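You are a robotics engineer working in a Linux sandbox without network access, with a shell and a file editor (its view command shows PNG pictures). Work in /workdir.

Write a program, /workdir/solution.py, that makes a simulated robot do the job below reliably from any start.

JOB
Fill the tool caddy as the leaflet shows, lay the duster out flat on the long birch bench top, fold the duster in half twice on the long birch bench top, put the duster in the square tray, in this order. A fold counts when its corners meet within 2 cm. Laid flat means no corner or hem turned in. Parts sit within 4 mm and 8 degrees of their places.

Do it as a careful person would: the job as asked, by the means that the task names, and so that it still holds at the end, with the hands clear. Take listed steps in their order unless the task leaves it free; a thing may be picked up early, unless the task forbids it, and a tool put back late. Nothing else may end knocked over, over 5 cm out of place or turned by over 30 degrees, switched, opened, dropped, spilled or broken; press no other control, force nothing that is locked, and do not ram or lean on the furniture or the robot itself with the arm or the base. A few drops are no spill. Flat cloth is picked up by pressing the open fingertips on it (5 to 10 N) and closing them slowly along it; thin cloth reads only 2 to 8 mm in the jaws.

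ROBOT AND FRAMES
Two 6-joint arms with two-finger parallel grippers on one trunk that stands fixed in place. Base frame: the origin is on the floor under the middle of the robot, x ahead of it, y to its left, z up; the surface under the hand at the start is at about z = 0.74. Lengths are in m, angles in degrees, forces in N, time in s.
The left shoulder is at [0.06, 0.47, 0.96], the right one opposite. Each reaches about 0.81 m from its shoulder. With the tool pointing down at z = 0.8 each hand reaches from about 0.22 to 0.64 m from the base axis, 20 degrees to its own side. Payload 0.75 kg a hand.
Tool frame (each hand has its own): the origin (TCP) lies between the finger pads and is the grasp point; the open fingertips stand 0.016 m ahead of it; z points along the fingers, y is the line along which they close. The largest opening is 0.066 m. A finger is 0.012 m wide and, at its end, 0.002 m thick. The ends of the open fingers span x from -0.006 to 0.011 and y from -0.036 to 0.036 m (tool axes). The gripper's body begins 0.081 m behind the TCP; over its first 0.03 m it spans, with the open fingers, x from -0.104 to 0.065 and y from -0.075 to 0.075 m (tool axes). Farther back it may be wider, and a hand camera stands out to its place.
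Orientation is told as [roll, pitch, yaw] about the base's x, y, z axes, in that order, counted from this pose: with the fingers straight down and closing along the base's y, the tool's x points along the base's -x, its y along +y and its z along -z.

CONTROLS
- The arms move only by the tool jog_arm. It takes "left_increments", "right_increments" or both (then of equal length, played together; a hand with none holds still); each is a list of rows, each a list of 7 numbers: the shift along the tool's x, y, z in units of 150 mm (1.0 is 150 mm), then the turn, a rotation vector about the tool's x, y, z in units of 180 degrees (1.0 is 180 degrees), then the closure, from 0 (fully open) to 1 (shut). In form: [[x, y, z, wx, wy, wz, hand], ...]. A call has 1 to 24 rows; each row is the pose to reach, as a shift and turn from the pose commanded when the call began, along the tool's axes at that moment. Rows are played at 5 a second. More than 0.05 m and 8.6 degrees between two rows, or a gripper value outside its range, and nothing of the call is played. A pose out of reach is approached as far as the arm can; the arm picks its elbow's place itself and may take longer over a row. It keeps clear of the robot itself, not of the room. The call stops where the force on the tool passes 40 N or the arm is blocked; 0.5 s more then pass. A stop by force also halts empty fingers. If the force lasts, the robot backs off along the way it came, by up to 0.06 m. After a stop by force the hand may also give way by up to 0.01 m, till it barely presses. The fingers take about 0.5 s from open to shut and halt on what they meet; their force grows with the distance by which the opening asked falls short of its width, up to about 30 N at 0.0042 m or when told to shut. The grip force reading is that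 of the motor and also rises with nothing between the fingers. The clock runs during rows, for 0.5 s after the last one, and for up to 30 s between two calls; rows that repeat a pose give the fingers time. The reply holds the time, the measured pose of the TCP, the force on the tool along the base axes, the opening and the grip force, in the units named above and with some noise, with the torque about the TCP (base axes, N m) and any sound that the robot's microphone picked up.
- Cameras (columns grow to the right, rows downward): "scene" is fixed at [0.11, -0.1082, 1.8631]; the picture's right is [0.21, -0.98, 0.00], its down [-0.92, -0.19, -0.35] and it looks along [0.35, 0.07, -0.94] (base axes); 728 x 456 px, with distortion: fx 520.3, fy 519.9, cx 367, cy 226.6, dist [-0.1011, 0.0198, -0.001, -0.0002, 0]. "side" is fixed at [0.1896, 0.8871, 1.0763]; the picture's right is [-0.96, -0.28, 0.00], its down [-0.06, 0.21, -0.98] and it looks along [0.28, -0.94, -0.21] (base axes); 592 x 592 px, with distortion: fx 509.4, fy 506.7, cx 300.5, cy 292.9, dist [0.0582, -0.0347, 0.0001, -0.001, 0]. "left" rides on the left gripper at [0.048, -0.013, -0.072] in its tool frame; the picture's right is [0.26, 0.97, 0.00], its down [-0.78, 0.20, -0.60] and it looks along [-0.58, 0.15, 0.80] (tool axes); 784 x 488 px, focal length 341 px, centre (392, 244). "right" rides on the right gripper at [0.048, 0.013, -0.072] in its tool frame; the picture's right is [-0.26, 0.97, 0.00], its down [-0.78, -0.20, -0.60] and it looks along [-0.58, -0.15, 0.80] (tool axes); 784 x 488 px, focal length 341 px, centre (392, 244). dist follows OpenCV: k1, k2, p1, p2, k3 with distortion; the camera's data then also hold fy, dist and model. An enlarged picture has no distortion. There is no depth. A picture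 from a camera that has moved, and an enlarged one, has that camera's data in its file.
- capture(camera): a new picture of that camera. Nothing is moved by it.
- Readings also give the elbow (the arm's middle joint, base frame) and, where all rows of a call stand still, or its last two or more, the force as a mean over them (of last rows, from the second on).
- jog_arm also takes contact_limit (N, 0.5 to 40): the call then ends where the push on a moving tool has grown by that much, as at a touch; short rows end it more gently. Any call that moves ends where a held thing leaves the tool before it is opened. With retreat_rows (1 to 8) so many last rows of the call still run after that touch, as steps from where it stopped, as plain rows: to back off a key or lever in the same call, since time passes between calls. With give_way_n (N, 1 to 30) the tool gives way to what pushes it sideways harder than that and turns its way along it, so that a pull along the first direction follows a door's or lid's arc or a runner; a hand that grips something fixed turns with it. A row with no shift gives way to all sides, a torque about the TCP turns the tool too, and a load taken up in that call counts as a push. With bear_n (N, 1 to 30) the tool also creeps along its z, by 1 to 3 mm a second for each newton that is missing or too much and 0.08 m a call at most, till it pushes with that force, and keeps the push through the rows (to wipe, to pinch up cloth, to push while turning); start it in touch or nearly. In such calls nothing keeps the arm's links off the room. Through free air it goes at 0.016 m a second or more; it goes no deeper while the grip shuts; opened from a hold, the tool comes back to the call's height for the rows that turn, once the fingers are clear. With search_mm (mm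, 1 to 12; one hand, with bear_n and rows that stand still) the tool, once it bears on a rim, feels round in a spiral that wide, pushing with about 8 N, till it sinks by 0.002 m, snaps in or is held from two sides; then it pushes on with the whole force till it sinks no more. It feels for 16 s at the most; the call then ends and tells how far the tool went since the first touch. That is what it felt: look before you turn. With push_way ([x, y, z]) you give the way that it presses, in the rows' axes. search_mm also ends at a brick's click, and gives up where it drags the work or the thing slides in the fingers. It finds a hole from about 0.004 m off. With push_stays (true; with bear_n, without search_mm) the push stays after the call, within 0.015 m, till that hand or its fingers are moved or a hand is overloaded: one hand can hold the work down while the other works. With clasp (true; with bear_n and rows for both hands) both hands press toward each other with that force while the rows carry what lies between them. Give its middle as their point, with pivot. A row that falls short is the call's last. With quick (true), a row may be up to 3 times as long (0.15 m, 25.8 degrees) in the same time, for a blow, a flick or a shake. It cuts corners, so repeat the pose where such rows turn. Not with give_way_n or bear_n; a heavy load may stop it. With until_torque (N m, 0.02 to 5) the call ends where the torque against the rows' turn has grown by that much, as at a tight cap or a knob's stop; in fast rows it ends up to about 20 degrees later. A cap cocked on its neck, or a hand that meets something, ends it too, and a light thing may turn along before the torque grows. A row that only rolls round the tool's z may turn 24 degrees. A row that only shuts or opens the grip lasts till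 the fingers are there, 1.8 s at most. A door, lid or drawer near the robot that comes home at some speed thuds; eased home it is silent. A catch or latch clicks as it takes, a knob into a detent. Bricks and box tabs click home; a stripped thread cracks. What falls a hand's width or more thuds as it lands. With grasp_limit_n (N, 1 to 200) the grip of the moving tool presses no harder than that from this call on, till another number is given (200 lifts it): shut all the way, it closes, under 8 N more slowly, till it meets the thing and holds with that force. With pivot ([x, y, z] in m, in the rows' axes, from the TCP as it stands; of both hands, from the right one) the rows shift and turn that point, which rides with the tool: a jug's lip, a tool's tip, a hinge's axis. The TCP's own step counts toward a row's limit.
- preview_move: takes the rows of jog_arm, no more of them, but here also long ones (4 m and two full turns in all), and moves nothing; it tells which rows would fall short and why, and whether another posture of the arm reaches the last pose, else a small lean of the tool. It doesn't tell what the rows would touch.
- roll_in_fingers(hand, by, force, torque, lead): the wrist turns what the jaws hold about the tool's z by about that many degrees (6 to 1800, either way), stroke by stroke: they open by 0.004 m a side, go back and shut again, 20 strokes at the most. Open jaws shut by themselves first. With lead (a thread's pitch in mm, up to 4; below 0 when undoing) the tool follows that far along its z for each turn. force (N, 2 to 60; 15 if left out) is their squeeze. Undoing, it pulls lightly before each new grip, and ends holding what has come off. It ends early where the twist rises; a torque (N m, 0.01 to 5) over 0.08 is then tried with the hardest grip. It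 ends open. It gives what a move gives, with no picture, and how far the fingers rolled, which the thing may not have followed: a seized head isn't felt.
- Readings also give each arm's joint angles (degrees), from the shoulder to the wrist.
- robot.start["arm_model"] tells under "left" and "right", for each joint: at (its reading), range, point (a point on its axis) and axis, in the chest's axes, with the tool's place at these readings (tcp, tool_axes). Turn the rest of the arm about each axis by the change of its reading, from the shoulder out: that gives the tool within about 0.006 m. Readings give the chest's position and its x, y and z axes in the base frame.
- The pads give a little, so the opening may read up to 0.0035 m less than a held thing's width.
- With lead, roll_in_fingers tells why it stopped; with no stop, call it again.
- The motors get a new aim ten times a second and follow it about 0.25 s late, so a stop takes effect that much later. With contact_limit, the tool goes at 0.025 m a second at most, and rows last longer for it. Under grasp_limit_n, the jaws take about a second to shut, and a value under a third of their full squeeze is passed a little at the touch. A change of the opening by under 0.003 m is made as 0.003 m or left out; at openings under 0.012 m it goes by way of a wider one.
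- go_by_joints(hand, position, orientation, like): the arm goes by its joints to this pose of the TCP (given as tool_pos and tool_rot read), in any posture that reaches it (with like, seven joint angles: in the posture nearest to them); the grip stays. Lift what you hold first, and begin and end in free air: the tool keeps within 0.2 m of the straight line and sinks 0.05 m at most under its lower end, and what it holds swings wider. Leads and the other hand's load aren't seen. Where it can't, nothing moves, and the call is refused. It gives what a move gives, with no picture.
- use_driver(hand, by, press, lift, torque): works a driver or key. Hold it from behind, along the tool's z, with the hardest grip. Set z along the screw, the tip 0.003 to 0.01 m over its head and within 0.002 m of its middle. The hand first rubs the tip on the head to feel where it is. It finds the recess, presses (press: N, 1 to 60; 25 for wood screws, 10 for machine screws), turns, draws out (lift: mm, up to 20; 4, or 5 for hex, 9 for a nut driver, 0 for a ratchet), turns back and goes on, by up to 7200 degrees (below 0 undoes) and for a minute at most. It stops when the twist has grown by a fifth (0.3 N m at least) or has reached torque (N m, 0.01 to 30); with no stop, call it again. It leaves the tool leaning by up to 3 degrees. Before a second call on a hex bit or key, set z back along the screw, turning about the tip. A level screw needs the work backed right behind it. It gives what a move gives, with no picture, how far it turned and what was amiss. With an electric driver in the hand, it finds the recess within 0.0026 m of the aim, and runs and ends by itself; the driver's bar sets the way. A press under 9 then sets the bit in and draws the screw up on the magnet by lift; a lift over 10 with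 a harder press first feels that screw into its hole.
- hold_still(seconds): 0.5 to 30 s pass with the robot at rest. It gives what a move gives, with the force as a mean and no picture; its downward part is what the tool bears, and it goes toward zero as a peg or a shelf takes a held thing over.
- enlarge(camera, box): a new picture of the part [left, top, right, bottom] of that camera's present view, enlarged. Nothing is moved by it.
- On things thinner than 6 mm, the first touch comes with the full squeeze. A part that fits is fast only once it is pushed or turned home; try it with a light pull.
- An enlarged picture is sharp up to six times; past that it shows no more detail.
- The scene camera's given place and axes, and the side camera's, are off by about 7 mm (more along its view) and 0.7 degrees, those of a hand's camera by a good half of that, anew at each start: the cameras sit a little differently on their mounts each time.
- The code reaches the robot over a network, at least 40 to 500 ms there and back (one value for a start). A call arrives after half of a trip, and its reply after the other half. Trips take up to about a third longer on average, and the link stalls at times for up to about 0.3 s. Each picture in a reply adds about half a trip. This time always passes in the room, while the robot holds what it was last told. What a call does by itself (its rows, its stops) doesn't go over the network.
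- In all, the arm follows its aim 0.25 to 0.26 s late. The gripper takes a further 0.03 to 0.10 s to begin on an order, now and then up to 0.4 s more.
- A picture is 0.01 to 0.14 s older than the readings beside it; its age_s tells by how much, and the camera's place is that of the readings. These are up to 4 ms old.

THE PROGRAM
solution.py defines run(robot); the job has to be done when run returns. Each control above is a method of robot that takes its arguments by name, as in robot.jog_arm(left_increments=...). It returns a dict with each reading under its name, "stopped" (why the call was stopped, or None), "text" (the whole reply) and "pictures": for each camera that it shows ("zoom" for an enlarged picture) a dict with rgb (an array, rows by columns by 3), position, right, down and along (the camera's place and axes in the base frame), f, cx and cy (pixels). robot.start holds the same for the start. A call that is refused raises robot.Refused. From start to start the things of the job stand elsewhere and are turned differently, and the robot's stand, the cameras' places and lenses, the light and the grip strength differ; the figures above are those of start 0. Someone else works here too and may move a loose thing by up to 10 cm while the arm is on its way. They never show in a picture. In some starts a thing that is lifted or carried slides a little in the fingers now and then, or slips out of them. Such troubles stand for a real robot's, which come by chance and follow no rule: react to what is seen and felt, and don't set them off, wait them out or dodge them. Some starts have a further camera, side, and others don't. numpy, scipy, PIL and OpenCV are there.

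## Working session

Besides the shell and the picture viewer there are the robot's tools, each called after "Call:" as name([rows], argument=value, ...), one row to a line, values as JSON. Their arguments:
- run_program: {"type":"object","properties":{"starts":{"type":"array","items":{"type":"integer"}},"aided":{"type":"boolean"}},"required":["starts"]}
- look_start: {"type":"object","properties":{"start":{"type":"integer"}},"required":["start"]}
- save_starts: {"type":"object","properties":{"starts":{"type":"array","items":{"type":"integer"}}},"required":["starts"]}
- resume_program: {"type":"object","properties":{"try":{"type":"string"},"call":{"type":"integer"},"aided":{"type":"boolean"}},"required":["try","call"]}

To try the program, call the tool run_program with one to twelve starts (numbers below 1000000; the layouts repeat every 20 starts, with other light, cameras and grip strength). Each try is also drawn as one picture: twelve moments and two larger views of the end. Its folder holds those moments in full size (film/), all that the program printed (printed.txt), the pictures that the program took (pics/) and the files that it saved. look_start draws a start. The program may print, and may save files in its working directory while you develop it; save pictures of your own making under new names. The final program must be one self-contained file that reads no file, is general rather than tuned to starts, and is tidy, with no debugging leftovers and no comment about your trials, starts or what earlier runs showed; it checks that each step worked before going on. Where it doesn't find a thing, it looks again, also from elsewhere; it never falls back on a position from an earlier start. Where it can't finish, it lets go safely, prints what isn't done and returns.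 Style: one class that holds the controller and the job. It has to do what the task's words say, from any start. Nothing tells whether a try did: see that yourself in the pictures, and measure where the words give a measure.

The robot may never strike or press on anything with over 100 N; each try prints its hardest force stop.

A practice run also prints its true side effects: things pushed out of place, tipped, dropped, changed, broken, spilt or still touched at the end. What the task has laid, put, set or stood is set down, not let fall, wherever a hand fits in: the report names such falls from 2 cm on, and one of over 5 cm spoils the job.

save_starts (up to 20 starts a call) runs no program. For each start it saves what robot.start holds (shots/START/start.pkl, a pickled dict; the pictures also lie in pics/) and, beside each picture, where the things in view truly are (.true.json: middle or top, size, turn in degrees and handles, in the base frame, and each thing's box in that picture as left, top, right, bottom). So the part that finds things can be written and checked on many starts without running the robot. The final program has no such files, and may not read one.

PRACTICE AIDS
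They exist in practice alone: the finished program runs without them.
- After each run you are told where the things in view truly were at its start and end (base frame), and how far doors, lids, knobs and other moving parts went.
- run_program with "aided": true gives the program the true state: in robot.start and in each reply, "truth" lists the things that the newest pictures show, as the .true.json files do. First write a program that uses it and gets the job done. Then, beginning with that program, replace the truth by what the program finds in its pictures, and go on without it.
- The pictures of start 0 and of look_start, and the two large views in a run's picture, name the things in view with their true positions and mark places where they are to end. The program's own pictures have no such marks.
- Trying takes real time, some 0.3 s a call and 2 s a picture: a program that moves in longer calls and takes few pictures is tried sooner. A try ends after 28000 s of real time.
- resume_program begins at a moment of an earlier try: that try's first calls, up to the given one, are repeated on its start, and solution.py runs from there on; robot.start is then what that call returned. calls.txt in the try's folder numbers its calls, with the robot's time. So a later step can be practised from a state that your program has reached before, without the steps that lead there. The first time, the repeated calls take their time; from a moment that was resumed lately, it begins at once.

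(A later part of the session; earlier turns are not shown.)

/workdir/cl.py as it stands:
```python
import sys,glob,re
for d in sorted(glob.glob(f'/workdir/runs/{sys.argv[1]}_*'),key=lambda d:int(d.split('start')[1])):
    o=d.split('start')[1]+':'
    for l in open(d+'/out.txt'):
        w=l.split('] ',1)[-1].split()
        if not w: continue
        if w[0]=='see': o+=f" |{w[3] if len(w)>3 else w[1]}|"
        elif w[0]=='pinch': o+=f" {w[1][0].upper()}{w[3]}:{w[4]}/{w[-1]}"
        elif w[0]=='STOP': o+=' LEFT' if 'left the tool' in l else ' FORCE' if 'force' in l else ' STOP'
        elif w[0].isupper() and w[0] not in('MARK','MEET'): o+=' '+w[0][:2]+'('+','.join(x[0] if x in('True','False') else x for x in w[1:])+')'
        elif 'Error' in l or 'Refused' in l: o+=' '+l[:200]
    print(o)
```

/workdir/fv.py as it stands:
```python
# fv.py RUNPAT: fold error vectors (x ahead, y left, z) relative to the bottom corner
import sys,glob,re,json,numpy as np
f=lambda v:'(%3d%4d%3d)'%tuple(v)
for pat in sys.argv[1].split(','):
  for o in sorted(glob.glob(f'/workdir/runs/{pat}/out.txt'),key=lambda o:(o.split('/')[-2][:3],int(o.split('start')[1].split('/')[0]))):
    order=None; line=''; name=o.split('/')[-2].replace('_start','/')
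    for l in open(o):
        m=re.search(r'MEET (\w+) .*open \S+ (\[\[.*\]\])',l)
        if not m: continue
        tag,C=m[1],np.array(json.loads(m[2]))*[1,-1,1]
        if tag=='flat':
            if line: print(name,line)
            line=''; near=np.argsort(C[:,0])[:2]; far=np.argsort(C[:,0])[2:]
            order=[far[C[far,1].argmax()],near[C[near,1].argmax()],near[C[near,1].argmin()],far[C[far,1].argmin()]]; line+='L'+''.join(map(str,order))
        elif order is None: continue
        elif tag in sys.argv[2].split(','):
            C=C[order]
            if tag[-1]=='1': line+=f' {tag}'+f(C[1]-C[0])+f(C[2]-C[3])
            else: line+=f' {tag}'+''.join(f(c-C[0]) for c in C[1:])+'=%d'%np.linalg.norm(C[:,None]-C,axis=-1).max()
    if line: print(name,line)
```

Call:
run_program(starts=[121,128,127,120,123,131,138,122,124,130,132,135], aided=true)

```text
start 121: the program ran to its end; ended at 1086 s after 552 calls; force stops 0; side effects: none; picture: runs/071_start121/film.png
truly, at the start (base frame, m): parts tube middle [0.434, 0.011, 0.783], turned -151.0 degrees; parts tube middle [0.343, -0.004, 0.783], turned -90.0 degrees; parts tube middle [0.396, 0.151, 0.783], turned -112.0 degrees; parts tube middle [0.347, 0.077, 0.783], turned -90.0 degrees; gear oil dropper middle [0.441, 0.16, 0.789], turned -109.0 degrees; round pin punch middle [0.43, 0.08, 0.791], turned -90.0 degrees; duster middle [0.527, -0.223, 0.756], its own corners [[0.594, -0.164, 0.741], [0.623, -0.238, 0.744], [0.456, -0.223, 0.741], [0.489, -0.136, 0.741]], 26% lying open; long birch bench top top [0.67, -0.21, 0.74], turned -90.0 degrees; square tray top [0.397, -0.528, 0.744], turned -92.0 degrees; caddy board middle [0.45, 0.08, 0.744], turned -90.0 degrees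; tool caddy middle [0.535, 0.08, 0.766], turned -90.0 degrees
truly, at the end (base frame, m): parts tube middle [0.558, 0.135, 0.793], turned -136.0 degrees; parts tube middle [0.558, 0.08, 0.793], turned -73.0 degrees; parts tube middle [0.558, 0.023, 0.793], turned -157.0 degrees; parts tube middle [0.513, 0.136, 0.793], turned -57.0 degrees; gear oil dropper middle [0.512, 0.08, 0.799], turned -90.0 degrees; round pin punch middle [0.511, 0.025, 0.801], turned -30.0 degrees; duster middle [0.472, -0.236, 0.748], its own corners [[0.308, -0.099, 0.755], [0.524, -0.194, 0.743], [0.634, -0.35, 0.746], [0.476, -0.21, 0.741]], 44% lying open; long birch bench top top [0.67, -0.21, 0.74], turned -90.0 degrees; square tray top [0.396, -0.528, 0.744], turned -92.0 degrees; caddy board middle [0.45, 0.08, 0.744], turned -90.0 degrees; tool caddy middle [0.535, 0.08, 0.766], turned -90.0 degrees; square tray middle [0.396, -0.528, 0.752], turned -92.0 degrees

start 128: the program ran to its end; ended at 1354 s after 582 calls; force stops 0; side effects: duster tray was pushed out of place; picture: runs/071_start128/film.png
truly, at the start (base frame, m): parts tube middle [0.401, -0.006, 0.783], turned 45.0 degrees; parts tube middle [0.343, -0.087, 0.753], turned 0.0 degrees; parts tube middle [0.346, 0.003, 0.783], turned -117.0 degrees; parts tube middle [0.382, 0.097, 0.783], turned 54.0 degrees; gear oil dropper middle [0.375, 0.147, 0.789], turned 102.0 degrees; round pin punch middle [0.43, 0.08, 0.791], turned -90.0 degrees; duster middle [0.524, -0.227, 0.756], its own corners [[0.589, -0.19, 0.741], [0.619, -0.264, 0.745], [0.446, -0.213, 0.741], [0.498, -0.139, 0.741]], 25% lying open; long birch bench top top [0.67, -0.21, 0.74], turned -90.0 degrees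; square tray top [0.413, -0.492, 0.744], turned -94.0 degrees; caddy board middle [0.45, 0.08, 0.744], turned -90.0 degrees; tool caddy middle [0.535, 0.08, 0.766], turned -90.0 degrees
truly, at the end (base frame, m): parts tube middle [0.558, 0.136, 0.793], turned 58.0 degrees; parts tube middle [0.558, 0.08, 0.793], turned -71.0 degrees; parts tube middle [0.559, 0.024, 0.793], turned -146.0 degrees; parts tube middle [0.513, 0.135, 0.793], turned 85.0 degrees; gear oil dropper middle [0.512, 0.081, 0.799], turned -180.0 degrees; round pin punch middle [0.511, 0.025, 0.801], turned -29.0 degrees; duster middle [0.405, -0.226, 0.745], its own corners [[0.293, -0.057, 0.754], [0.564, -0.115, 0.75], [0.513, -0.388, 0.745], [0.33, -0.327, 0.743]], 88% lying open; long birch bench top top [0.67, -0.21, 0.74], turned -90.0 degrees; square tray top [0.562, -0.392, 0.744], turned -139.0 degrees; caddy board middle [0.45, 0.08, 0.744], turned -90.0 degrees; tool caddy middle [0.535, 0.08, 0.766], turned -90.0 degrees; square tray middle [0.562, -0.392, 0.752], turned -139.0 degrees

start 127: the program ran to its end; ended at 1290 s after 616 calls; force stops 0; side effects: none; picture: runs/071_start127/film.png
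truly, at the start (base frame, m): parts tube middle [0.443, 0.181, 0.783], turned -153.0 degrees; parts tube middle [0.352, 0.246, 0.783], turned -158.0 degrees; parts tube middle [0.395, 0.219, 0.783], turned -91.0 degrees; parts tube middle [0.331, 0.319, 0.783], turned -7.0 degrees; gear oil dropper middle [0.426, 0.307, 0.789], turned 170.0 degrees; round pin punch middle [0.43, 0.23, 0.791], turned -90.0 degrees; duster middle [0.395, -0.046, 0.755], its own corners [[0.454, 0.007, 0.741], [0.491, -0.063, 0.749], [0.304, -0.065, 0.741], [0.346, 0.037, 0.741]], 27% lying open; long birch bench top top [0.67, -0.06, 0.74], turned -90.0 degrees; square tray top [0.403, -0.341, 0.744], turned -84.0 degrees; caddy board middle [0.45, 0.23, 0.744], turned -90.0 degrees; tool caddy middle [0.535, 0.23, 0.766], turned -90.0 degrees; square tray middle [0.403, -0.341, 0.752], turned -84.0 degrees
truly, at the end (base frame, m): parts tube middle [0.558, 0.285, 0.793], turned -141.0 degrees; parts tube middle [0.559, 0.23, 0.793], turned -160.0 degrees; parts tube middle [0.558, 0.175, 0.793], turned -107.0 degrees; parts tube middle [0.512, 0.286, 0.793], turned 7.0 degrees; gear oil dropper middle [0.512, 0.23, 0.799], turned -180.0 degrees; round pin punch middle [0.513, 0.174, 0.801], turned -77.0 degrees; duster middle [0.449, -0.068, 0.742], its own corners [[0.585, 0.05, 0.743], [0.582, -0.207, 0.753], [0.302, -0.204, 0.751], [0.346, 0.044, 0.741]], 92% lying open; long birch bench top top [0.67, -0.06, 0.74], turned -90.0 degrees; square tray top [0.403, -0.341, 0.744], turned -84.0 degrees; caddy board middle [0.45, 0.231, 0.744], turned -90.0 degrees; square tray middle [0.403, -0.341, 0.752], turned -84.0 degrees; tool caddy middle [0.535, 0.23, 0.766], turned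 -90.0 degrees

start 120: the program ran to its end; ended at 1254 s after 615 calls; force stops 0; side effects: none; picture: runs/071_start120/film.png
truly, at the start (base frame, m): parts tube middle [0.394, 0.044, 0.783], turned 16.0 degrees; parts tube middle [0.456, 0.061, 0.783], turned 40.0 degrees; parts tube middle [0.456, 0.205, 0.783], turned 17.0 degrees; parts tube middle [0.387, 0.169, 0.783], turned -112.0 degrees; gear oil dropper middle [0.342, 0.16, 0.789], turned -168.0 degrees; round pin punch middle [0.43, 0.13, 0.791], turned -90.0 degrees; duster middle [0.494, -0.188, 0.756], its own corners [[0.578, -0.139, 0.741], [0.59, -0.223, 0.748], [0.405, -0.196, 0.741], [0.432, -0.128, 0.741]], 27% lying open; long birch bench top top [0.67, -0.16, 0.74], turned -90.0 degrees; square tray top [0.413, -0.469, 0.744], turned -93.0 degrees; caddy board middle [0.45, 0.13, 0.744], turned -90.0 degrees; tool caddy middle [0.535, 0.13, 0.766], turned -90.0 degrees
truly, at the end (base frame, m): parts tube middle [0.558, 0.186, 0.793], turned 16.0 degrees; parts tube middle [0.558, 0.129, 0.793], turned 10.0 degrees; parts tube middle [0.557, 0.075, 0.793], turned -28.0 degrees; parts tube middle [0.512, 0.187, 0.793], turned -142.0 degrees; gear oil dropper middle [0.512, 0.131, 0.799], turned -90.0 degrees; round pin punch middle [0.511, 0.074, 0.801], turned -63.0 degrees; duster middle [0.428, -0.135, 0.749], its own corners [[0.506, -0.206, 0.741], [0.331, -0.135, 0.745], [0.325, -0.15, 0.741], [0.551, -0.172, 0.741]], 38% lying open; long birch bench top top [0.67, -0.16, 0.74], turned -90.0 degrees; square tray top [0.413, -0.469, 0.744], turned -93.0 degrees; caddy board middle [0.449, 0.131, 0.744], turned -91.0 degrees; tool caddy middle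 [0.534, 0.131, 0.766], turned -91.0 degrees; square tray middle [0.413, -0.469, 0.752], turned -93.0 degrees

start 123: the program ran to its end; ended at 1262 s after 545 calls; force stops 0; side effects: none; picture: runs/071_start123/film.png
truly, at the start (base frame, m): parts tube middle [0.401, 0.04, 0.783], turned -117.0 degrees; parts tube middle [0.375, -0.025, 0.783], turned -70.0 degrees; parts tube middle [0.382, 0.166, 0.783], turned -61.0 degrees; parts tube middle [0.374, 0.11, 0.783], turned 51.0 degrees; gear oil dropper middle [0.438, 0.118, 0.789], turned 41.0 degrees; round pin punch middle [0.43, 0.08, 0.791], turned -90.0 degrees; duster middle [0.439, -0.237, 0.758], its own corners [[0.489, -0.17, 0.741], [0.534, -0.237, 0.744], [0.353, -0.282, 0.741], [0.368, -0.16, 0.751]], 29% lying open; long birch bench top top [0.67, -0.21, 0.74], turned -90.0 degrees; square tray top [0.427, -0.499, 0.744], turned -82.0 degrees; caddy board middle [0.45, 0.08, 0.744], turned -90.0 degrees; tool caddy middle [0.535, 0.08, 0.766], turned -90.0 degrees
truly, at the end (base frame, m): parts tube middle [0.557, 0.136, 0.793], turned -164.0 degrees; parts tube middle [0.557, 0.08, 0.793], turned -87.0 degrees; parts tube middle [0.556, 0.025, 0.793], turned -18.0 degrees; parts tube middle [0.512, 0.137, 0.793], turned 65.0 degrees; gear oil dropper middle [0.511, 0.082, 0.799], turned 179.0 degrees; round pin punch middle [0.509, 0.027, 0.801], turned -30.0 degrees; duster middle [0.347, -0.263, 0.747], its own corners [[0.403, -0.431, 0.776], [0.475, -0.217, 0.754], [0.266, -0.071, 0.758], [0.396, -0.307, 0.741]], 56% lying open; long birch bench top top [0.67, -0.21, 0.74], turned -90.0 degrees; square tray top [0.427, -0.505, 0.744], turned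 -81.0 degrees; square tray middle [0.427, -0.505, 0.752], turned -81.0 degrees; caddy board middle [0.449, 0.083, 0.744], turned -91.0 degrees; tool caddy middle [0.533, 0.082, 0.766], turned -91.0 degrees

start 131: the program ran to its end; ended at 1079 s after 541 calls; force stops 2, the hardest at 40 N; side effects: none; picture: runs/071_start131/film.png
truly, at the start (base frame, m): parts tube middle [0.348, 0.016, 0.783], turned -157.0 degrees; parts tube middle [0.345, -0.04, 0.783], turned -42.0 degrees; parts tube middle [0.412, 0.039, 0.783], turned -115.0 degrees; parts tube middle [0.396, 0.119, 0.783], turned 161.0 degrees; gear oil dropper middle [0.342, 0.121, 0.789], turned -170.0 degrees; round pin punch middle [0.43, 0.08, 0.791], turned -90.0 degrees; duster middle [0.506, -0.161, 0.757], its own corners [[0.592, -0.12, 0.742], [0.601, -0.201, 0.748], [0.452, -0.119, 0.741], [0.499, -0.068, 0.741]], 24% lying open; long birch bench top top [0.67, -0.21, 0.74], turned -90.0 degrees; square tray top [0.42, -0.495, 0.744], turned -81.0 degrees; caddy board middle [0.45, 0.08, 0.744], turned -90.0 degrees; tool caddy middle [0.535, 0.08, 0.766], turned -90.0 degrees
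truly, at the end (base frame, m): parts tube middle [0.558, 0.136, 0.793], turned -143.0 degrees; parts tube middle [0.557, 0.081, 0.793], turned -1.0 degrees; parts tube middle [0.555, 0.025, 0.793], turned -176.0 degrees; parts tube middle [0.511, 0.138, 0.793], turned 159.0 degrees; gear oil dropper middle [0.51, 0.081, 0.799], turned -91.0 degrees; round pin punch middle [0.509, 0.026, 0.801], turned -91.0 degrees; duster middle [0.425, -0.181, 0.749], its own corners [[0.482, -0.224, 0.741], [0.304, -0.088, 0.76], [0.347, -0.147, 0.741], [0.461, -0.234, 0.757]], 33% lying open; long birch bench top top [0.67, -0.21, 0.74], turned -90.0 degrees; square tray top [0.438, -0.492, 0.744], turned -81.0 degrees; caddy board middle [0.45, 0.08, 0.744], turned -90.0 degrees; tool caddy middle [0.533, 0.081, 0.766], turned -91.0 degrees; square tray middle [0.438, -0.492, 0.752], turned -81.0 degrees

start 138: the program ran to its end; ended at 290 s after 184 calls; force stops 0; side effects: none; picture: runs/071_start138/film.png
truly, at the start (base frame, m): parts tube middle [0.334, -0.035, 0.783], turned -153.0 degrees; parts tube middle [0.433, 0.136, 0.783], turned 107.0 degrees; parts tube middle [0.506, -0.036, 0.783], turned -27.0 degrees; parts tube middle [0.338, 0.042, 0.783], turned -116.0 degrees; gear oil dropper middle [0.37, 0.123, 0.789], turned -20.0 degrees; round pin punch middle [0.43, 0.08, 0.791], turned -90.0 degrees; duster middle [0.431, -0.13, 0.755], its own corners [[0.532, -0.115, 0.741], [0.51, -0.195, 0.742], [0.354, -0.085, 0.741], [0.46, -0.036, 0.756]], 28% lying open; long birch bench top top [0.67, -0.21, 0.74], turned -90.0 degrees; square tray top [0.394, -0.496, 0.744], turned -92.0 degrees; caddy board middle [0.45,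 0.08, 0.744], turned -90.0 degrees; tool caddy middle [0.535, 0.08, 0.766], turned -90.0 degrees
truly, at the end (base frame, m): parts tube middle [0.334, -0.035, 0.783], turned -153.0 degrees; parts tube middle [0.557, 0.081, 0.793], turned 137.0 degrees; parts tube middle [0.559, 0.024, 0.793], turned -13.0 degrees; parts tube middle [0.338, 0.042, 0.783], turned -116.0 degrees; gear oil dropper middle [0.37, 0.123, 0.789], turned -20.0 degrees; round pin punch middle [0.43, 0.08, 0.791], turned -90.0 degrees; duster middle [0.431, -0.13, 0.755], its own corners [[0.532, -0.115, 0.741], [0.51, -0.195, 0.742], [0.354, -0.085, 0.741], [0.46, -0.036, 0.756]], 28% lying open; long birch bench top top [0.67, -0.21, 0.74], turned -90.0 degrees; square tray top [0.394, -0.496, 0.744], turned -92.0 degrees
EXC RuntimeError('the black tube did not go in')

start 122: the program ran to its end; ended at 1216 s after 605 calls; force stops 0; side effects: none; picture: runs/071_start122/film.png
truly, at the start (base frame, m): parts tube middle [0.402, 0.077, 0.783], turned -96.0 degrees; parts tube middle [0.425, -0.045, 0.754], turned 176.0 degrees; parts tube middle [0.346, 0.179, 0.783], turned -51.0 degrees; parts tube middle [0.319, 0.115, 0.783], turned -16.0 degrees; gear oil dropper middle [0.369, 0.024, 0.789], turned -145.0 degrees; round pin punch middle [0.38, 0.13, 0.791], turned -90.0 degrees; duster middle [0.437, -0.135, 0.757], its own corners [[0.537, -0.094, 0.741], [0.526, -0.177, 0.75], [0.338, -0.13, 0.742], [0.435, -0.047, 0.74]], 25% lying open; long birch bench top top [0.62, -0.16, 0.74], turned -90.0 degrees; square tray top [0.384, -0.455, 0.744], turned -87.0 degrees; caddy board middle [0.4, 0.13, 0.744], turned -90.0 degrees; tool caddy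 middle [0.485, 0.13, 0.766], turned -90.0 degrees
truly, at the end (base frame, m): parts tube middle [0.508, 0.185, 0.793], turned -110.0 degrees; parts tube middle [0.509, 0.129, 0.793], turned -31.0 degrees; parts tube middle [0.509, 0.073, 0.793], turned -80.0 degrees; parts tube middle [0.463, 0.185, 0.793], turned 15.0 degrees; gear oil dropper middle [0.463, 0.13, 0.799], turned -90.0 degrees; round pin punch middle [0.462, 0.073, 0.801], turned -60.0 degrees; duster middle [0.395, -0.164, 0.745], its own corners [[0.513, -0.081, 0.741], [0.442, -0.294, 0.741], [0.353, -0.254, 0.742], [0.29, -0.018, 0.751]], 69% lying open; long birch bench top top [0.62, -0.16, 0.74], turned -90.0 degrees; square tray top [0.384, -0.455, 0.744], turned -87.0 degrees; square tray middle [0.384, -0.455, 0.752], turned -87.0 degrees; caddy board middle [0.4, 0.13, 0.744], turned -90.0 degrees; tool caddy middle [0.485, 0.13, 0.766], turned -90.0 degrees

start 124: the program ran to its end; ended at 1357 s after 543 calls; force stops 0; side effects: none; picture: runs/071_start124/film.png
truly, at the start (base frame, m): parts tube middle [0.405, 0.023, 0.783], turned -36.0 degrees; parts tube middle [0.351, 0.062, 0.783], turned 54.0 degrees; parts tube middle [0.3, 0.126, 0.783], turned -140.0 degrees; parts tube middle [0.406, 0.171, 0.783], turned -21.0 degrees; gear oil dropper middle [0.312, 0.194, 0.789], turned 117.0 degrees; round pin punch middle [0.38, 0.13, 0.791], turned -90.0 degrees; duster middle [0.465, -0.205, 0.756], its own corners [[0.542, -0.164, 0.741], [0.552, -0.248, 0.743], [0.377, -0.19, 0.741], [0.427, -0.111, 0.741]], 26% lying open; long birch bench top top [0.62, -0.16, 0.74], turned -90.0 degrees; square tray top [0.38, -0.457, 0.744], turned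 -95.0 degrees; caddy board middle [0.4, 0.13, 0.744], turned -90.0 degrees; tool caddy middle [0.485, 0.13, 0.766], turned -90.0 degrees; square tray middle [0.38, -0.457, 0.752], turned -95.0 degrees
truly, at the end (base frame, m): parts tube middle [0.508, 0.185, 0.793], turned -52.0 degrees; parts tube middle [0.509, 0.129, 0.793], turned 71.0 degrees; parts tube middle [0.509, 0.073, 0.793], turned -96.0 degrees; parts tube middle [0.463, 0.185, 0.793], turned -57.0 degrees; gear oil dropper middle [0.463, 0.129, 0.799], turned -180.0 degrees; round pin punch middle [0.462, 0.073, 0.801], turned -60.0 degrees; duster middle [0.395, -0.092, 0.753], its own corners [[0.325, -0.063, 0.741], [0.355, -0.033, 0.741], [0.295, -0.041, 0.743], [0.4, -0.05, 0.74]], 23% lying open; long birch bench top top [0.62, -0.16, 0.74], turned -90.0 degrees; square tray top [0.38, -0.457, 0.744], turned -95.0 degrees; caddy board middle [0.4, 0.13, 0.744], turned -90.0 degrees; tool caddy middle [0.485, 0.13, 0.766], turned -90.0 degrees; square tray middle [0.38, -0.457, 0.752], turned -95.0 degrees

start 130: the program ran to its end; ended at 1180 s after 547 calls; force stops 0; side effects: none; picture: runs/071_start130/film.png
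truly, at the start (base frame, m): parts tube middle [0.302, 0.053, 0.783], turned -60.0 degrees; parts tube middle [0.343, 0.169, 0.783], turned -16.0 degrees; parts tube middle [0.378, 0.215, 0.783], turned -90.0 degrees; parts tube middle [0.332, 0.115, 0.783], turned 150.0 degrees; gear oil dropper middle [0.408, 0.071, 0.789], turned -87.0 degrees; round pin punch middle [0.38, 0.13, 0.791], turned -90.0 degrees; duster middle [0.464, -0.131, 0.757], its own corners [[0.542, -0.101, 0.741], [0.552, -0.184, 0.753], [0.368, -0.106, 0.742], [0.437, -0.038, 0.741]], 25% lying open; long birch bench top top [0.62, -0.16, 0.74], turned -90.0 degrees; square tray top [0.379, -0.459, 0.744], turned -85.0 degrees; caddy board middle [0.4, 0.13, 0.744], turned -90.0 degrees; tool caddy middle [0.485, 0.13, 0.766], turned -90.0 degrees; square tray middle [0.379, -0.459, 0.752], turned -85.0 degrees
truly, at the end (base frame, m): parts tube middle [0.507, 0.186, 0.793], turned -61.0 degrees; parts tube middle [0.509, 0.129, 0.793], turned -1.0 degrees; parts tube middle [0.508, 0.074, 0.793], turned -60.0 degrees; parts tube middle [0.463, 0.185, 0.793], turned 142.0 degrees; gear oil dropper middle [0.462, 0.129, 0.799], turned -90.0 degrees; round pin punch middle [0.462, 0.073, 0.801], turned -59.0 degrees; duster middle [0.438, -0.15, 0.75], its own corners [[0.52, -0.264, 0.741], [0.433, -0.18, 0.74], [0.275, -0.051, 0.746], [0.436, -0.174, 0.741]], 35% lying open; long birch bench top top [0.62, -0.16, 0.74], turned -90.0 degrees; square tray top [0.379, -0.459, 0.744], turned -85.0 degrees; caddy board middle [0.4, 0.13, 0.744], turned -90.0 degrees; tool caddy middle [0.485, 0.13, 0.766], turned -90.0 degrees; square tray middle [0.379, -0.459, 0.752], turned -85.0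 degrees

start 132: the program ran to its end; ended at 1269 s after 634 calls; force stops 0; side effects: none; picture: runs/071_start132/film.png
truly, at the start (base frame, m): parts tube middle [0.384, 0.014, 0.783], turned 81.0 degrees; parts tube middle [0.297, 0.017, 0.783], turned -141.0 degrees; parts tube middle [0.35, 0.18, 0.783], turned 149.0 degrees; parts tube middle [0.33, 0.123, 0.783], turned 171.0 degrees; gear oil dropper middle [0.298, 0.187, 0.789], turned 136.0 degrees; round pin punch middle [0.38, 0.13, 0.791], turned -90.0 degrees; duster middle [0.438, -0.137, 0.756], its own corners [[0.518, -0.096, 0.741], [0.529, -0.178, 0.742], [0.359, -0.121, 0.741], [0.365, -0.094, 0.748]], 26% lying open; long birch bench top top [0.62, -0.16, 0.74], turned -90.0 degrees; square tray top [0.386, -0.472, 0.744], turned -90.0 degrees; caddy board middle [0.4, 0.13, 0.744], turned -90.0 degrees; tool caddy middle [0.485, 0.13, 0.766], turned -90.0 degrees
truly, at the end (base frame, m): parts tube middle [0.508, 0.186, 0.793], turned 96.0 degrees; parts tube middle [0.508, 0.13, 0.793], turned -96.0 degrees; parts tube middle [0.508, 0.074, 0.793], turned 129.0 degrees; parts tube middle [0.462, 0.185, 0.793], turned 171.0 degrees; gear oil dropper middle [0.461, 0.131, 0.799], turned 179.0 degrees; round pin punch middle [0.462, 0.074, 0.801], turned -60.0 degrees; duster middle [0.396, -0.186, 0.743], its own corners [[0.464, -0.324, 0.741], [0.445, -0.333, 0.741], [0.481, -0.061, 0.742], [0.452, -0.034, 0.743]], 49% lying open; long birch bench top top [0.62, -0.16, 0.74], turned -90.0 degrees; square tray top [0.386, -0.472, 0.744], turned -90.0 degrees; caddy board middle [0.4, 0.131, 0.744], turned -90.0 degrees

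start 135: the program ran to its end; ended at 1313 s after 544 calls; force stops 0; side effects: none; picture: runs/071_start135/film.png
truly, at the start (base frame, m): parts tube middle [0.342, 0.026, 0.783], turned 41.0 degrees; parts tube middle [0.408, 0.056, 0.783], turned 52.0 degrees; parts tube middle [0.397, 0.187, 0.783], turned 45.0 degrees; parts tube middle [0.336, 0.124, 0.783], turned -142.0 degrees; gear oil dropper middle [0.306, 0.189, 0.789], turned 144.0 degrees; round pin punch middle [0.38, 0.13, 0.791], turned -90.0 degrees; duster middle [0.373, -0.152, 0.756], its own corners [[0.437, -0.13, 0.741], [0.472, -0.191, 0.754], [0.26, -0.169, 0.741], [0.294, -0.119, 0.746]], 25% lying open; long birch bench top top [0.62, -0.16, 0.74], turned -90.0 degrees; square tray top [0.384, -0.467, 0.744], turned -90.0 degrees; caddy board middle [0.4, 0.13, 0.744], turned -90.0 degrees; tool caddy middle [0.485, 0.13, 0.766], turned -90.0 degrees
truly, at the end (base frame, m): parts tube middle [0.508, 0.185, 0.793], turned 56.0 degrees; parts tube middle [0.509, 0.129, 0.793], turned 36.0 degrees; parts tube middle [0.508, 0.073, 0.793], turned 45.0 degrees; parts tube middle [0.463, 0.185, 0.793], turned -143.0 degrees; gear oil dropper middle [0.463, 0.129, 0.799], turned -180.0 degrees; round pin punch middle [0.463, 0.074, 0.801], turned -60.0 degrees; duster middle [0.336, -0.177, 0.743], its own corners [[0.424, -0.322, 0.75], [0.365, -0.302, 0.752], [0.371, -0.03, 0.744], [0.429, -0.037, 0.748]], 58% lying open; long birch bench top top [0.62, -0.16, 0.74], turned -90.0 degrees; square tray top [0.384, -0.467, 0.744], turned -90.0 degrees; caddy board middle [0.4, 0.13, 0.744], turned -90.0 degrees
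```

```bash
cd /workdir; sed -i "s/elif w\[0\].isupper() and w\[0\] not in('MARK','MEET')/elif w[0]=='GATE': o+=f' <{w[1]}:{w[2][0]}>'\n        elif w[0]=='second': o+=' 2nd'+w[1]+w[2][0]\n        elif w[0]=='SMOOTH': o+=' s'+w[1]+w[2]\n        elif w[0].isupper() and w[0] not in('MARK','MEET','TUG1','TUG2','VARIANT')/" cl.py; python cl.py 071; python fv.py "071*" pre1,f1,pre2,f2,end; grep -h "TUG" runs/071*/out.txt
```

```text
120: |0.27| DR(0.7,0.4) R2:24/1.9 |0.43| SP(1.4,0.4,0.8) LEFT L2:6/2.1 R1:27/1.5 |0.76| SP(2.4,0.8,0.9) L3:21/1.5 R0:17/1.3 |0.96| LEFT L3:19/1.5 R0:37/1.5 |0.47| |0.48| R3:51/1.7 |0.47| R0:37/8.0 |0.47| R3:51/1.5 |0.48| R0:49/1.3 |0.45| |0.45| <f1:F> |0.45| SP(2.4,0.8,0.9) L2:121/1.9 R0:102/1.7 |0.51| SP(2.5,0.5,1.0) L3:27/1.7 R0:24/1.3 |0.97| s00 |0.98| LEFT L3:38/1.7 R0:37/1.7 |0.5| |0.5| R0:43/1.7 |0.5| LEFT R3:36/1.5 |0.5| LEFT R0:51/0.0 |0.5| |0.5| <f1:T> R1:48/1.9 |0.26| |0.26| R1:49/1.7 |0.26| |0.26| <f2:T> R1:173/1.7 |0.26| <end:T> |0.26| DR(0.6,0.5) R0:118/2.1
121: |0.26| DR(0.5,0.5) R2:38/1.4 |0.41| SP(1.4,0.6,0.0) L2:33/1.8 R1:56/2.1 |0.34| SP(1.8,0.6,0.3) LEFT L2:5/1.4 R1:36/1.8 |0.52| SP(1.1,0.3,0.8) L2:63/1.8 R3:20/1.4 |0.69| SL(52) |0.73| SP(1.7,1.0,0.8) L2:17/1.6 R3:18/1.6 |0.98| SL(17) |0.98| L2:38/1.6 R3:45/0.9 |0.5| |0.49| R1:39/1.6 |0.48| R3:44/1.6 |0.49| R2:44/1.6 |0.49| LEFT R3:43/1.6 |0.49| |0.49| <f1:T> R0:57/2.3 |0.25| |0.26| |0.26| <f2:T> R2:175/1.6 |0.26| <end:T> |0.26| DR(0.7,0.5) R2:114/3.2 |0.27| DR(1.0,0.9) R1:18/0.0 R1:18/2.3 |0.24| DR(0.9,0.5) R1:66/2.3 |0.22| DR(1.0,1.0) R0:23/1.4
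122: |0.25| DR(0.6,0.5) R2:14/1.8 |0.37| SP(1.8,0.3,0.4) L2:12/0.0 R0:53/0.0 LEFT L2:17/1.8 R0:38/1.8 |0.44| DR(1.0,0.9) R1:28/0.0 R1:26/1.9 |0.29| DR(0.9,0.9) R1:23/1.9 |0.26| DR(1.1,0.9) R0:17/1.7 |0.5| SP(1.9,0.9,0.0) L0:33/2.0 R3:34/2.0 |0.71| TU(1.8,0.9,0.6) LEFT L0:17/0.2 L0:21/1.6 2nd30T R3:37/0.0 LEFT R3:49/1.0 |0.78| TU(1.1,0.9,0.1) L0:20/1.9 2nd62F |0.71| SL(43) |0.69| SP(1.2,0.5,0.8) L0:53/1.7 R2:19/1.8 |0.71| SL(23) |0.76| SP(0.8,0.0,0.8) L3:14/1.3 R2:26/1.7 |0.89| s03 |0.9| s30 |0.91| s00 |0.92| s22 |0.91| SP(1.0,0.3,0.8) L3:21/1.6 R2:24/1.4 |0.98| s00 |0.98| s22 |0.97| TU(2.5,0.6,0.9) L3:23/1.6 2nd52T R0:43/1.9 |0.71| SL(17) |0.7| TU(1.6,0.6,0.8) L3:15/1.3 2nd74T R2:76/0.0 R2:69/1.7
123: |0.29| DR(0.8,0.7) R2:20/2.7 |0.46| SP(1.7,0.7,0.0) LEFT L2:31/0.6 R1:71/2.9 LEFT |0.35| DR(1.2,0.9) R2:17/2.1 |0.51| SP(1.8,0.9,0.0) LEFT L2:26/1.9 R1:37/10.4 |0.65| SL(22) |0.67| SP(2.0,0.9,0.7) LEFT L2:18/1.3 R1:18/0.0 R1:9/1.7 |0.86| SL(16) |0.87| s03 |0.87| s30 |0.87| s10 |0.87| s01 |0.87| s23 |0.87| s32 |0.87| s33 |0.88| TU(1.4,0.9,1.0) L2:21/6.5 2nd14F |0.77| SL(55) |0.76| DR(0.7,0.8) R0:22/2.1 |0.49| SP(2.0,0.8,0.0) L0:33/2.5 R1:32/8.0 |0.77| TU(1.6,0.8,0.7) L0:13/2.3 2nd42F |0.71| SL(53) |0.7| SP(1.5,0.8,0.0) LEFT L0:35/3.4 R3:117/1.9 |0.48| SP(1.0,0.3,0.4) LEFT L0:65/8.7 R2:15/2.1 |0.3| DR(0.5,0.4) R2:34/2.1 |0.45| SP(1.0,0.8,0.0) LEFT L2:31/2.3 R1:49/2.1
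124: |0.26| DR(0.6,0.5) R3:20/0.0 R3:28/2.2 |0.47| SP(1.9,0.8,0.0) LEFT L3:22/1.8 R0:34/2.2 LEFT |0.26| DR(1.1,1.0) R0:18/1.8 |0.41| SP(1.9,1.0,0.0) LEFT L0:31/1.9 R3:23/1.9 |0.81| s12 |0.82| s03 |0.83| s21 |0.83| s30 |0.84| s10 |0.86| TU(2.2,0.2,0.9) L0:10/1.8 2nd32F |0.74| SL(54) |0.81| s12 |0.88| s03 |0.89| s30 |0.89| s10 |0.89| s23 |0.9| s11 |0.89| FE(2.5,0.18) L0:12/1.8 R3:19/1.6 |0.51| |0.51| SP(2.9,0.9,0.9) L1:18/1.8 R2:16/1.3 |1.0| s22 |0.98| LEFT L1:39/1.4 R2:41/1.9 |0.48| |0.48| LEFT R2:41/0.0 |0.48| R2:43/1.6 |0.49| |0.49| <f1:T> R3:43/2.6 |0.27| |0.26| R1:40/1.9 |0.27| |0.27| <f2:F> |0.27| DR(0.8,0.7) R0:10/2.2
127: |0.27| DR(1.2,1.0) R0:49/1.4 |0.37| SP(2.1,1.0,0.0) L0:49/1.4 R1:52/2.0 |0.36| SP(2.1,1.0,0.5) L0:20/1.0 R1:58/1.8 |0.54| TU(2.6,1.0,0.9) L0:22/0.0 L0:26/0.0 |0.55| TU(2.5,1.0,0.9) L0:21/1.4 2nd69F |0.52| SP(3.1,0.9,0.8) L3:13/1.7 R2:18/0.0 LEFT R2:18/1.9 |0.88| s12 |0.96| s22 |0.96| LEFT L3:35/1.8 R2:32/1.4 |0.5| |0.5| |0.5| <f1:T> R1:52/2.9 |0.27| |0.27| L0:37/0.0 |0.27| |0.27| <f2:T> R0:167/1.8 |0.25| <end:T> |0.25| DR(1.1,1.0) R3:18/1.7 |0.23| DR(1.3,0.8) R3:85/2.0 |0.28| DR(1.1,1.0) R3:16/1.4 |0.46| SP(2.4,1.0,0.3) LEFT L3:19/1.6 R0:83/10.1 |0.55| TU(2.0,1.0,1.0) L3:21/1.4 2nd60F |0.52| SP(2.5,0.6,0.8) L2:26/1.4 R1:12/1.4 |0.92| s12 |0.92| s21 |0.92| s23 |0.92| s11 |0.92| SP(1.3,0.1,1.0) L3:32/1.4 R2:10/1.4
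128: |0.25| DR(0.8,0.7) R2:10/1.8 |0.36| SP(1.5,0.7,0.0) LEFT L2:14/1.8 R1:78/2.1 |0.33| DR(1.2,0.8) R0:22/1.8 |0.39| SP(1.7,0.8,0.0) L0:26/1.8 R1:8/1.8 |0.84| SL(23) |0.81| s12 |0.89| s21 |0.9| s10 |0.9| s01 |0.9| s22 |0.91| SP(1.1,0.8,0.7) L0:33/1.8 R1:23/1.5 |0.94| SL(15) |0.92| s23 |0.9| s22 |0.91| SP(1.0,0.8,1.0) L0:8/1.8 R1:5/1.8 |0.91| SL(15) |0.89| s12 |0.89| s21 |0.9| s23 |0.91| s32 |0.91| TU(3.0,0.9,1.0) LEFT L0:18/0.0 L0:16/1.8 2nd61T R3:14/1.5 |0.81| SL(26) |0.83| s12 |0.84| s03 |0.86| s21 |0.86| s23 |0.83| s00 |0.83| s30 |0.85| s11 |0.84| s22 |0.84| SP(1.9,0.9,0.4) L0:22/1.8 R3:26/1.8
130: |0.25| DR(0.9,0.8) R0:7/1.5 |0.43| SP(1.5,0.8,0.0) L0:16/1.5 R1:19/1.9 |0.68| DR(0.6,0.8) R0:21/1.5 |0.4| SP(1.8,0.9,0.0) LEFT L0:28/1.9 R1:11/0.0 LEFT R1:12/1.9 |0.4| SP(2.2,0.9,1.0) L0:23/1.1 R1:18/4.6 |0.96| L0:42/1.5 R1:44/1.5 |0.44| |0.49| R3:28/2.3 |0.47| LEFT R3:31/2.3 |0.47| |0.47| <f1:F> |0.47| DR(1.4,1.0) R3:93/0.0 LEFT R3:82/2.3 |0.31| DR(1.0,1.0) R3:72/2.3 |0.32| DR(1.1,1.0) R0:74/2.3 |0.41| SP(1.9,1.0,0.9) L0:74/1.5 R1:22/0.0 LEFT R1:11/1.5 |0.5| SP(2.0,1.0,0.9) L3:74/1.9 R2:22/1.9 |0.6| SL(13) |0.64| SP(1.3,0.5,0.7) L3:92/0.0 R1:20/1.5 L0:95/2.3 |0.51| DR(1.0,0.7) R2:7/1.9
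131: |0.24| DR(0.7,0.7) R2:23/1.9 |0.45| SP(1.9,0.7,0.0) L2:57/1.9 R0:85/1.9 |0.64| SL(43) |0.66| DR(0.7,0.7) R1:15/0.0 R1:27/1.5 |0.55| SP(1.9,0.9,0.0) L1:19/0.0 R3:102/1.9 L1:19/1.5 |0.62| SL(34) |0.63| DR(0.8,0.8) R2:23/1.5 |0.3| DR(0.9,0.8) R1:78/9.9 |0.35| SP(2.0,0.8,0.8) LEFT L0:74/0.0 R2:25/1.9 L0:78/2.3 |0.45| SP(1.9,0.8,0.8) L0:106/0.0 R1:18/1.1 L0:95/2.3 |0.62| SL(32) |0.68| DR(1.0,0.8) R2:22/1.5 |0.44| SP(1.8,0.9,0.0) LEFT L2:34/1.5 R3:39/1.5 |0.67| SL(20) |0.69| DR(0.6,0.9) R2:12/8.0 |0.39| SP(1.9,0.9,0.0) L2:26/1.9 R3:71/1.9 |0.54| DR(0.7,0.6) FORCE R0:7/0.0 FORCE R0:32/0.0 |0.54| DR(0.6,0.4) R1:17/1.5
132: |0.26| DR(1.1,0.9) R3:49/2.2 |0.4| TU(2.5,0.9,0.5) L3:68/1.9 2nd60T R1:114/1.9 |0.53| SP(2.0,0.9,1.0) LEFT L3:75/1.5 R0:20/1.5 |0.8| FE(1.2,0.18) L3:59/1.9 R0:24/1.5 |0.57| |0.57| FE(1.7,0.26) LEFT L3:71/1.9 R0:83/1.5 |0.56| |0.56| SP(3.0,1.0,0.8) LEFT L2:20/0.0 R1:18/0.0 L2:23/1.5 R1:16/1.9 |0.97| s11 |0.97| L2:30/1.5 R1:22/1.5 |0.52| |0.52| LEFT R3:43/0.0 |0.52| R1:45/7.4 |0.5| LEFT R1:46/1.9 |0.51| |0.51| <f1:F> |0.51| SP(2.8,0.8,0.9) L3:117/1.9 R0:123/1.9 |0.52| SP(2.7,0.9,0.7) L2:13/1.5 R0:10/1.5 |0.97| s03 |0.97| s11 |0.97| L2:33/1.9 R1:43/1.1 |0.45| |0.53| R3:48/0.0 |0.53| R0:46/0.0 |0.54| R2:37/7.4 |0.5| LEFT R1:49/7.0 |0.49| |0.49| <f1:F>
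135: |0.25| DR(0.8,0.5) R1:31/7.0 |0.46| SP(1.8,0.6,0.3) L1:19/2.0 R3:92/1.6 |0.55| SP(1.0,0.6,0.7) L1:16/2.8 R2:13/1.8 |0.84| s12 |0.84| s03 |0.84| s30 |0.85| s10 |0.85| s01 |0.85| s23 |0.85| s32 |0.95| s00 |0.95| FE(2.0,0.16) L1:3/2.2 R2:25/1.6 |0.54| |0.54| SP(2.4,0.5,0.8) LEFT L0:16/1.6 R3:20/0.0 R2:24/1.6 |0.85| s12 |0.85| s03 |0.86| s21 |0.86| s30 |0.87| s00 |0.87| s11 |0.87| FE(2.4,0.18) L0:6/1.6 R3:30/1.8 |0.62| |0.62| SL(18) |0.62| DR(0.9,0.6) R2:16/2.4 |0.36| SP(1.3,0.6,0.0) L2:33/2.0 R0:86/2.2 |0.43| SP(1.8,0.6,0.2) L2:27/2.2 R1:20/1.8 |0.89| SL(13) |0.9| s03 |0.91| s30 |0.93| s10 |0.93| s01 |0.93| s11 |0.93| FE(2.3,0.16) L2:24/1.8 R1:8/1.6 |0.58|
138: [184 290s 382r] fill_caddy:1085 < main:53 < go:41 RuntimeError('the black tube did not go in')

071/120 L2301 pre1(-12  -9 21)( 14   2  0) f1(  0 -27 18)(-19 -14  3)
071/120 L2301 pre1( -3  -5 18)( 16  17  3) f1( -5  -4 18)( 20  19 -1) pre2( -5   1 14)(  3 -12  7)(-17   0  7)=23 f2( -2   4  7)(  9 -12  6)( -6   5  6)=22 end( -6   1 11)(  6 -10  6)(-22  -3  5)=28
071/121 L1230 pre1( 10   1  0)( -2   0  1) f1(-18 -10 10)( -6  14  1) pre2( -2  -3  1)(  3   5  0)(  3  -2  4)=9 f2( -2  -3  1)(  3   5  0)(  3  -2  4)=9 end( -2  -4  1)( -4   1  2)(  1  -6  4)=8
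071/124 L0123 pre1( -6   0  7)( 11   4  5) f1( -3 -14  8)( -6   2  4) pre2( -3 -15  4)(-11  35 22)(  1   6 11)=53 f2( -3 -15  4)( -9  31 14)(  6 -23  8)=56
071/127 L0321 pre1(  3  -5  1)(  1   3  5) f1(  3  -5  1)(  1   3  5) pre2(  3  -3  4)( 10  17  9)( 14  14  7)=21 f2(  4  -2  1)( 11  18  0)( 13  18  0)=22 end( -1  -4  2)( -5  10  0)( -3   6  3)=14
071/130 L3012 pre1( 26   1  3)(-84  61  8) f1( 30   8 -1)(-100  33  7)
071/132 L3210 pre1( 34  -5  5)( 19  11  0) f1( 40 -13  4)(  0  -7  0)
071/132 L3210 pre1( 31 -12  4)( 29   8  0) f1( 29 -27 -1)(-19  -9  0)
[337 600s 1128r] TUG1 3 0.028 True [-11.9  -8.1   0. ] -> [ -2.9 -12.   22. ] bottom [ 2.9 19.   0. ]
[357 645s 1225r] TUG1 2 0.028 True [17.9  9.1  0. ] -> [-5. -0.  1.] bottom [-8.  -5.1  0. ]
[374 687s 1300r] TUG1 3 0.028 True [ -4.9 -16.    0. ] -> [-5.9 -8.  22. ] bottom [ 7.9 11.1  0. ]
[393 731s 1385r] TUG1 2 0.028 True [22.9 17.2  0. ] -> [-18.9 -14.1   3. ] bottom [-5.  4.  0.]
[499 990s 2204r] TUG1 2 0.028 True [15.9 17.1  0. ] -> [-13.   -7.1   4. ] bottom [-9.  -1.1  1. ]
[520 1035s 2354r] TUG1 3 0.028 True [  8.2 -36.9   0. ] -> [-5. -4. 18.] bottom [-3.1 12.   0. ]
[537 1076s 2448r] TUG1 2 0.028 True [19.9 22.1  0. ] -> [19.9 18.1 -1. ] bottom [-10.    1.9  -1. ]
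[585 1186s 2620r] TUG2 0.04 True [-6.5 -8.5  0. ] moved [[0, -7, 0], [3, -4, -7], [5, -7, -1], [11, -2, -1]]
[392 714s 1549r] TUG1 3 0.036 True [10.  1.  0.] -> [-4.  4.  0.] bottom [-6.  8.  0.]
[410 756s 1684r] TUG1 2 0.036 True [4. 9. 0.] -> [2. 3. 0.] bottom [ 4. -1.  0.]
[430 806s 1856r] TUG1 3 0.036 True [ 17.  -10.9   0. ] -> [-39.   -4.1  14. ] bottom [-0.  1.  0.]
[448 847s 1995r] TUG1 2 0.036 True [11.9 28.   0. ] -> [-6.1 14.   1. ] bottom [ 0. -4.  0.]
[475 1154s 2417r] TUG1 2 0.036 True [11.   3.9  0. ] -> [10.   4.9  4. ] bottom [-4.  2.  0.]
[492 1206s 2518r] TUG1 2 0.036 True [10.   4.9  0. ] -> [-6.  2.  4.] bottom [2. 6. 0.]
[529 1315s 2733r] TUG2 0.04 True [-5.8 26.   0. ] moved [[-3, -9, 0], [-3, -9, 0], [0, -13, -8], [2, -38, -3]]
[454 868s 1759r] TUG2 0.028 True [ 8.7 14.9  0. ] moved [[-3, -18, 0], [-2, -17, -3], [-2, -17, -9], [-4, -14, -7]]
[378 759s 1634r] TUG1 3 0.036 True [26.   0.9  0. ] -> [31.  12.9  0. ] bottom [-43.  -13.8  20. ]
[399 818s 1836r] TUG1 3 0.036 True [31.  12.9  0. ] -> [30.   7.9 -1. ] bottom [-38.    3.1 -14. ]
[435 785s 1674r] TUG1 3 0.028 True [34.  -5.1  0. ] -> [35.  -5.1  5. ] bottom [-4.  2.  0.]
[453 829s 1831r] TUG1 2 0.028 True [19. 11.  0.] -> [-15.  -8.   0.] bottom [2. 3. 0.]
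[470 869s 1955r] TUG1 2 0.028 True [-15.  -8.   0.] -> [-0. -7.  0.] bottom [ 1. -4.  0.]
[580 1137s 2707r] TUG1 3 0.028 True [ 31.  -12.1   0. ] -> [29.  -6.1  0. ] bottom [ 9. -1.  1.]
[595 1180s 2774r] TUG1 2 0.028 True [29.   7.9  0. ] -> [29.   5.9  0. ] bottom [4. 4. 0.]
[614 1226s 2886r] TUG1 3 0.028 True [30.  -6.1  0. ] -> [-6. -3.  7.] bottom [-14.   6.  -1.]
[631 1269s 2980r] TUG1 2 0.028 True [31.  20.9  0. ] -> [-19.  -9.   0.] bottom [-4. -5.  0.]
```

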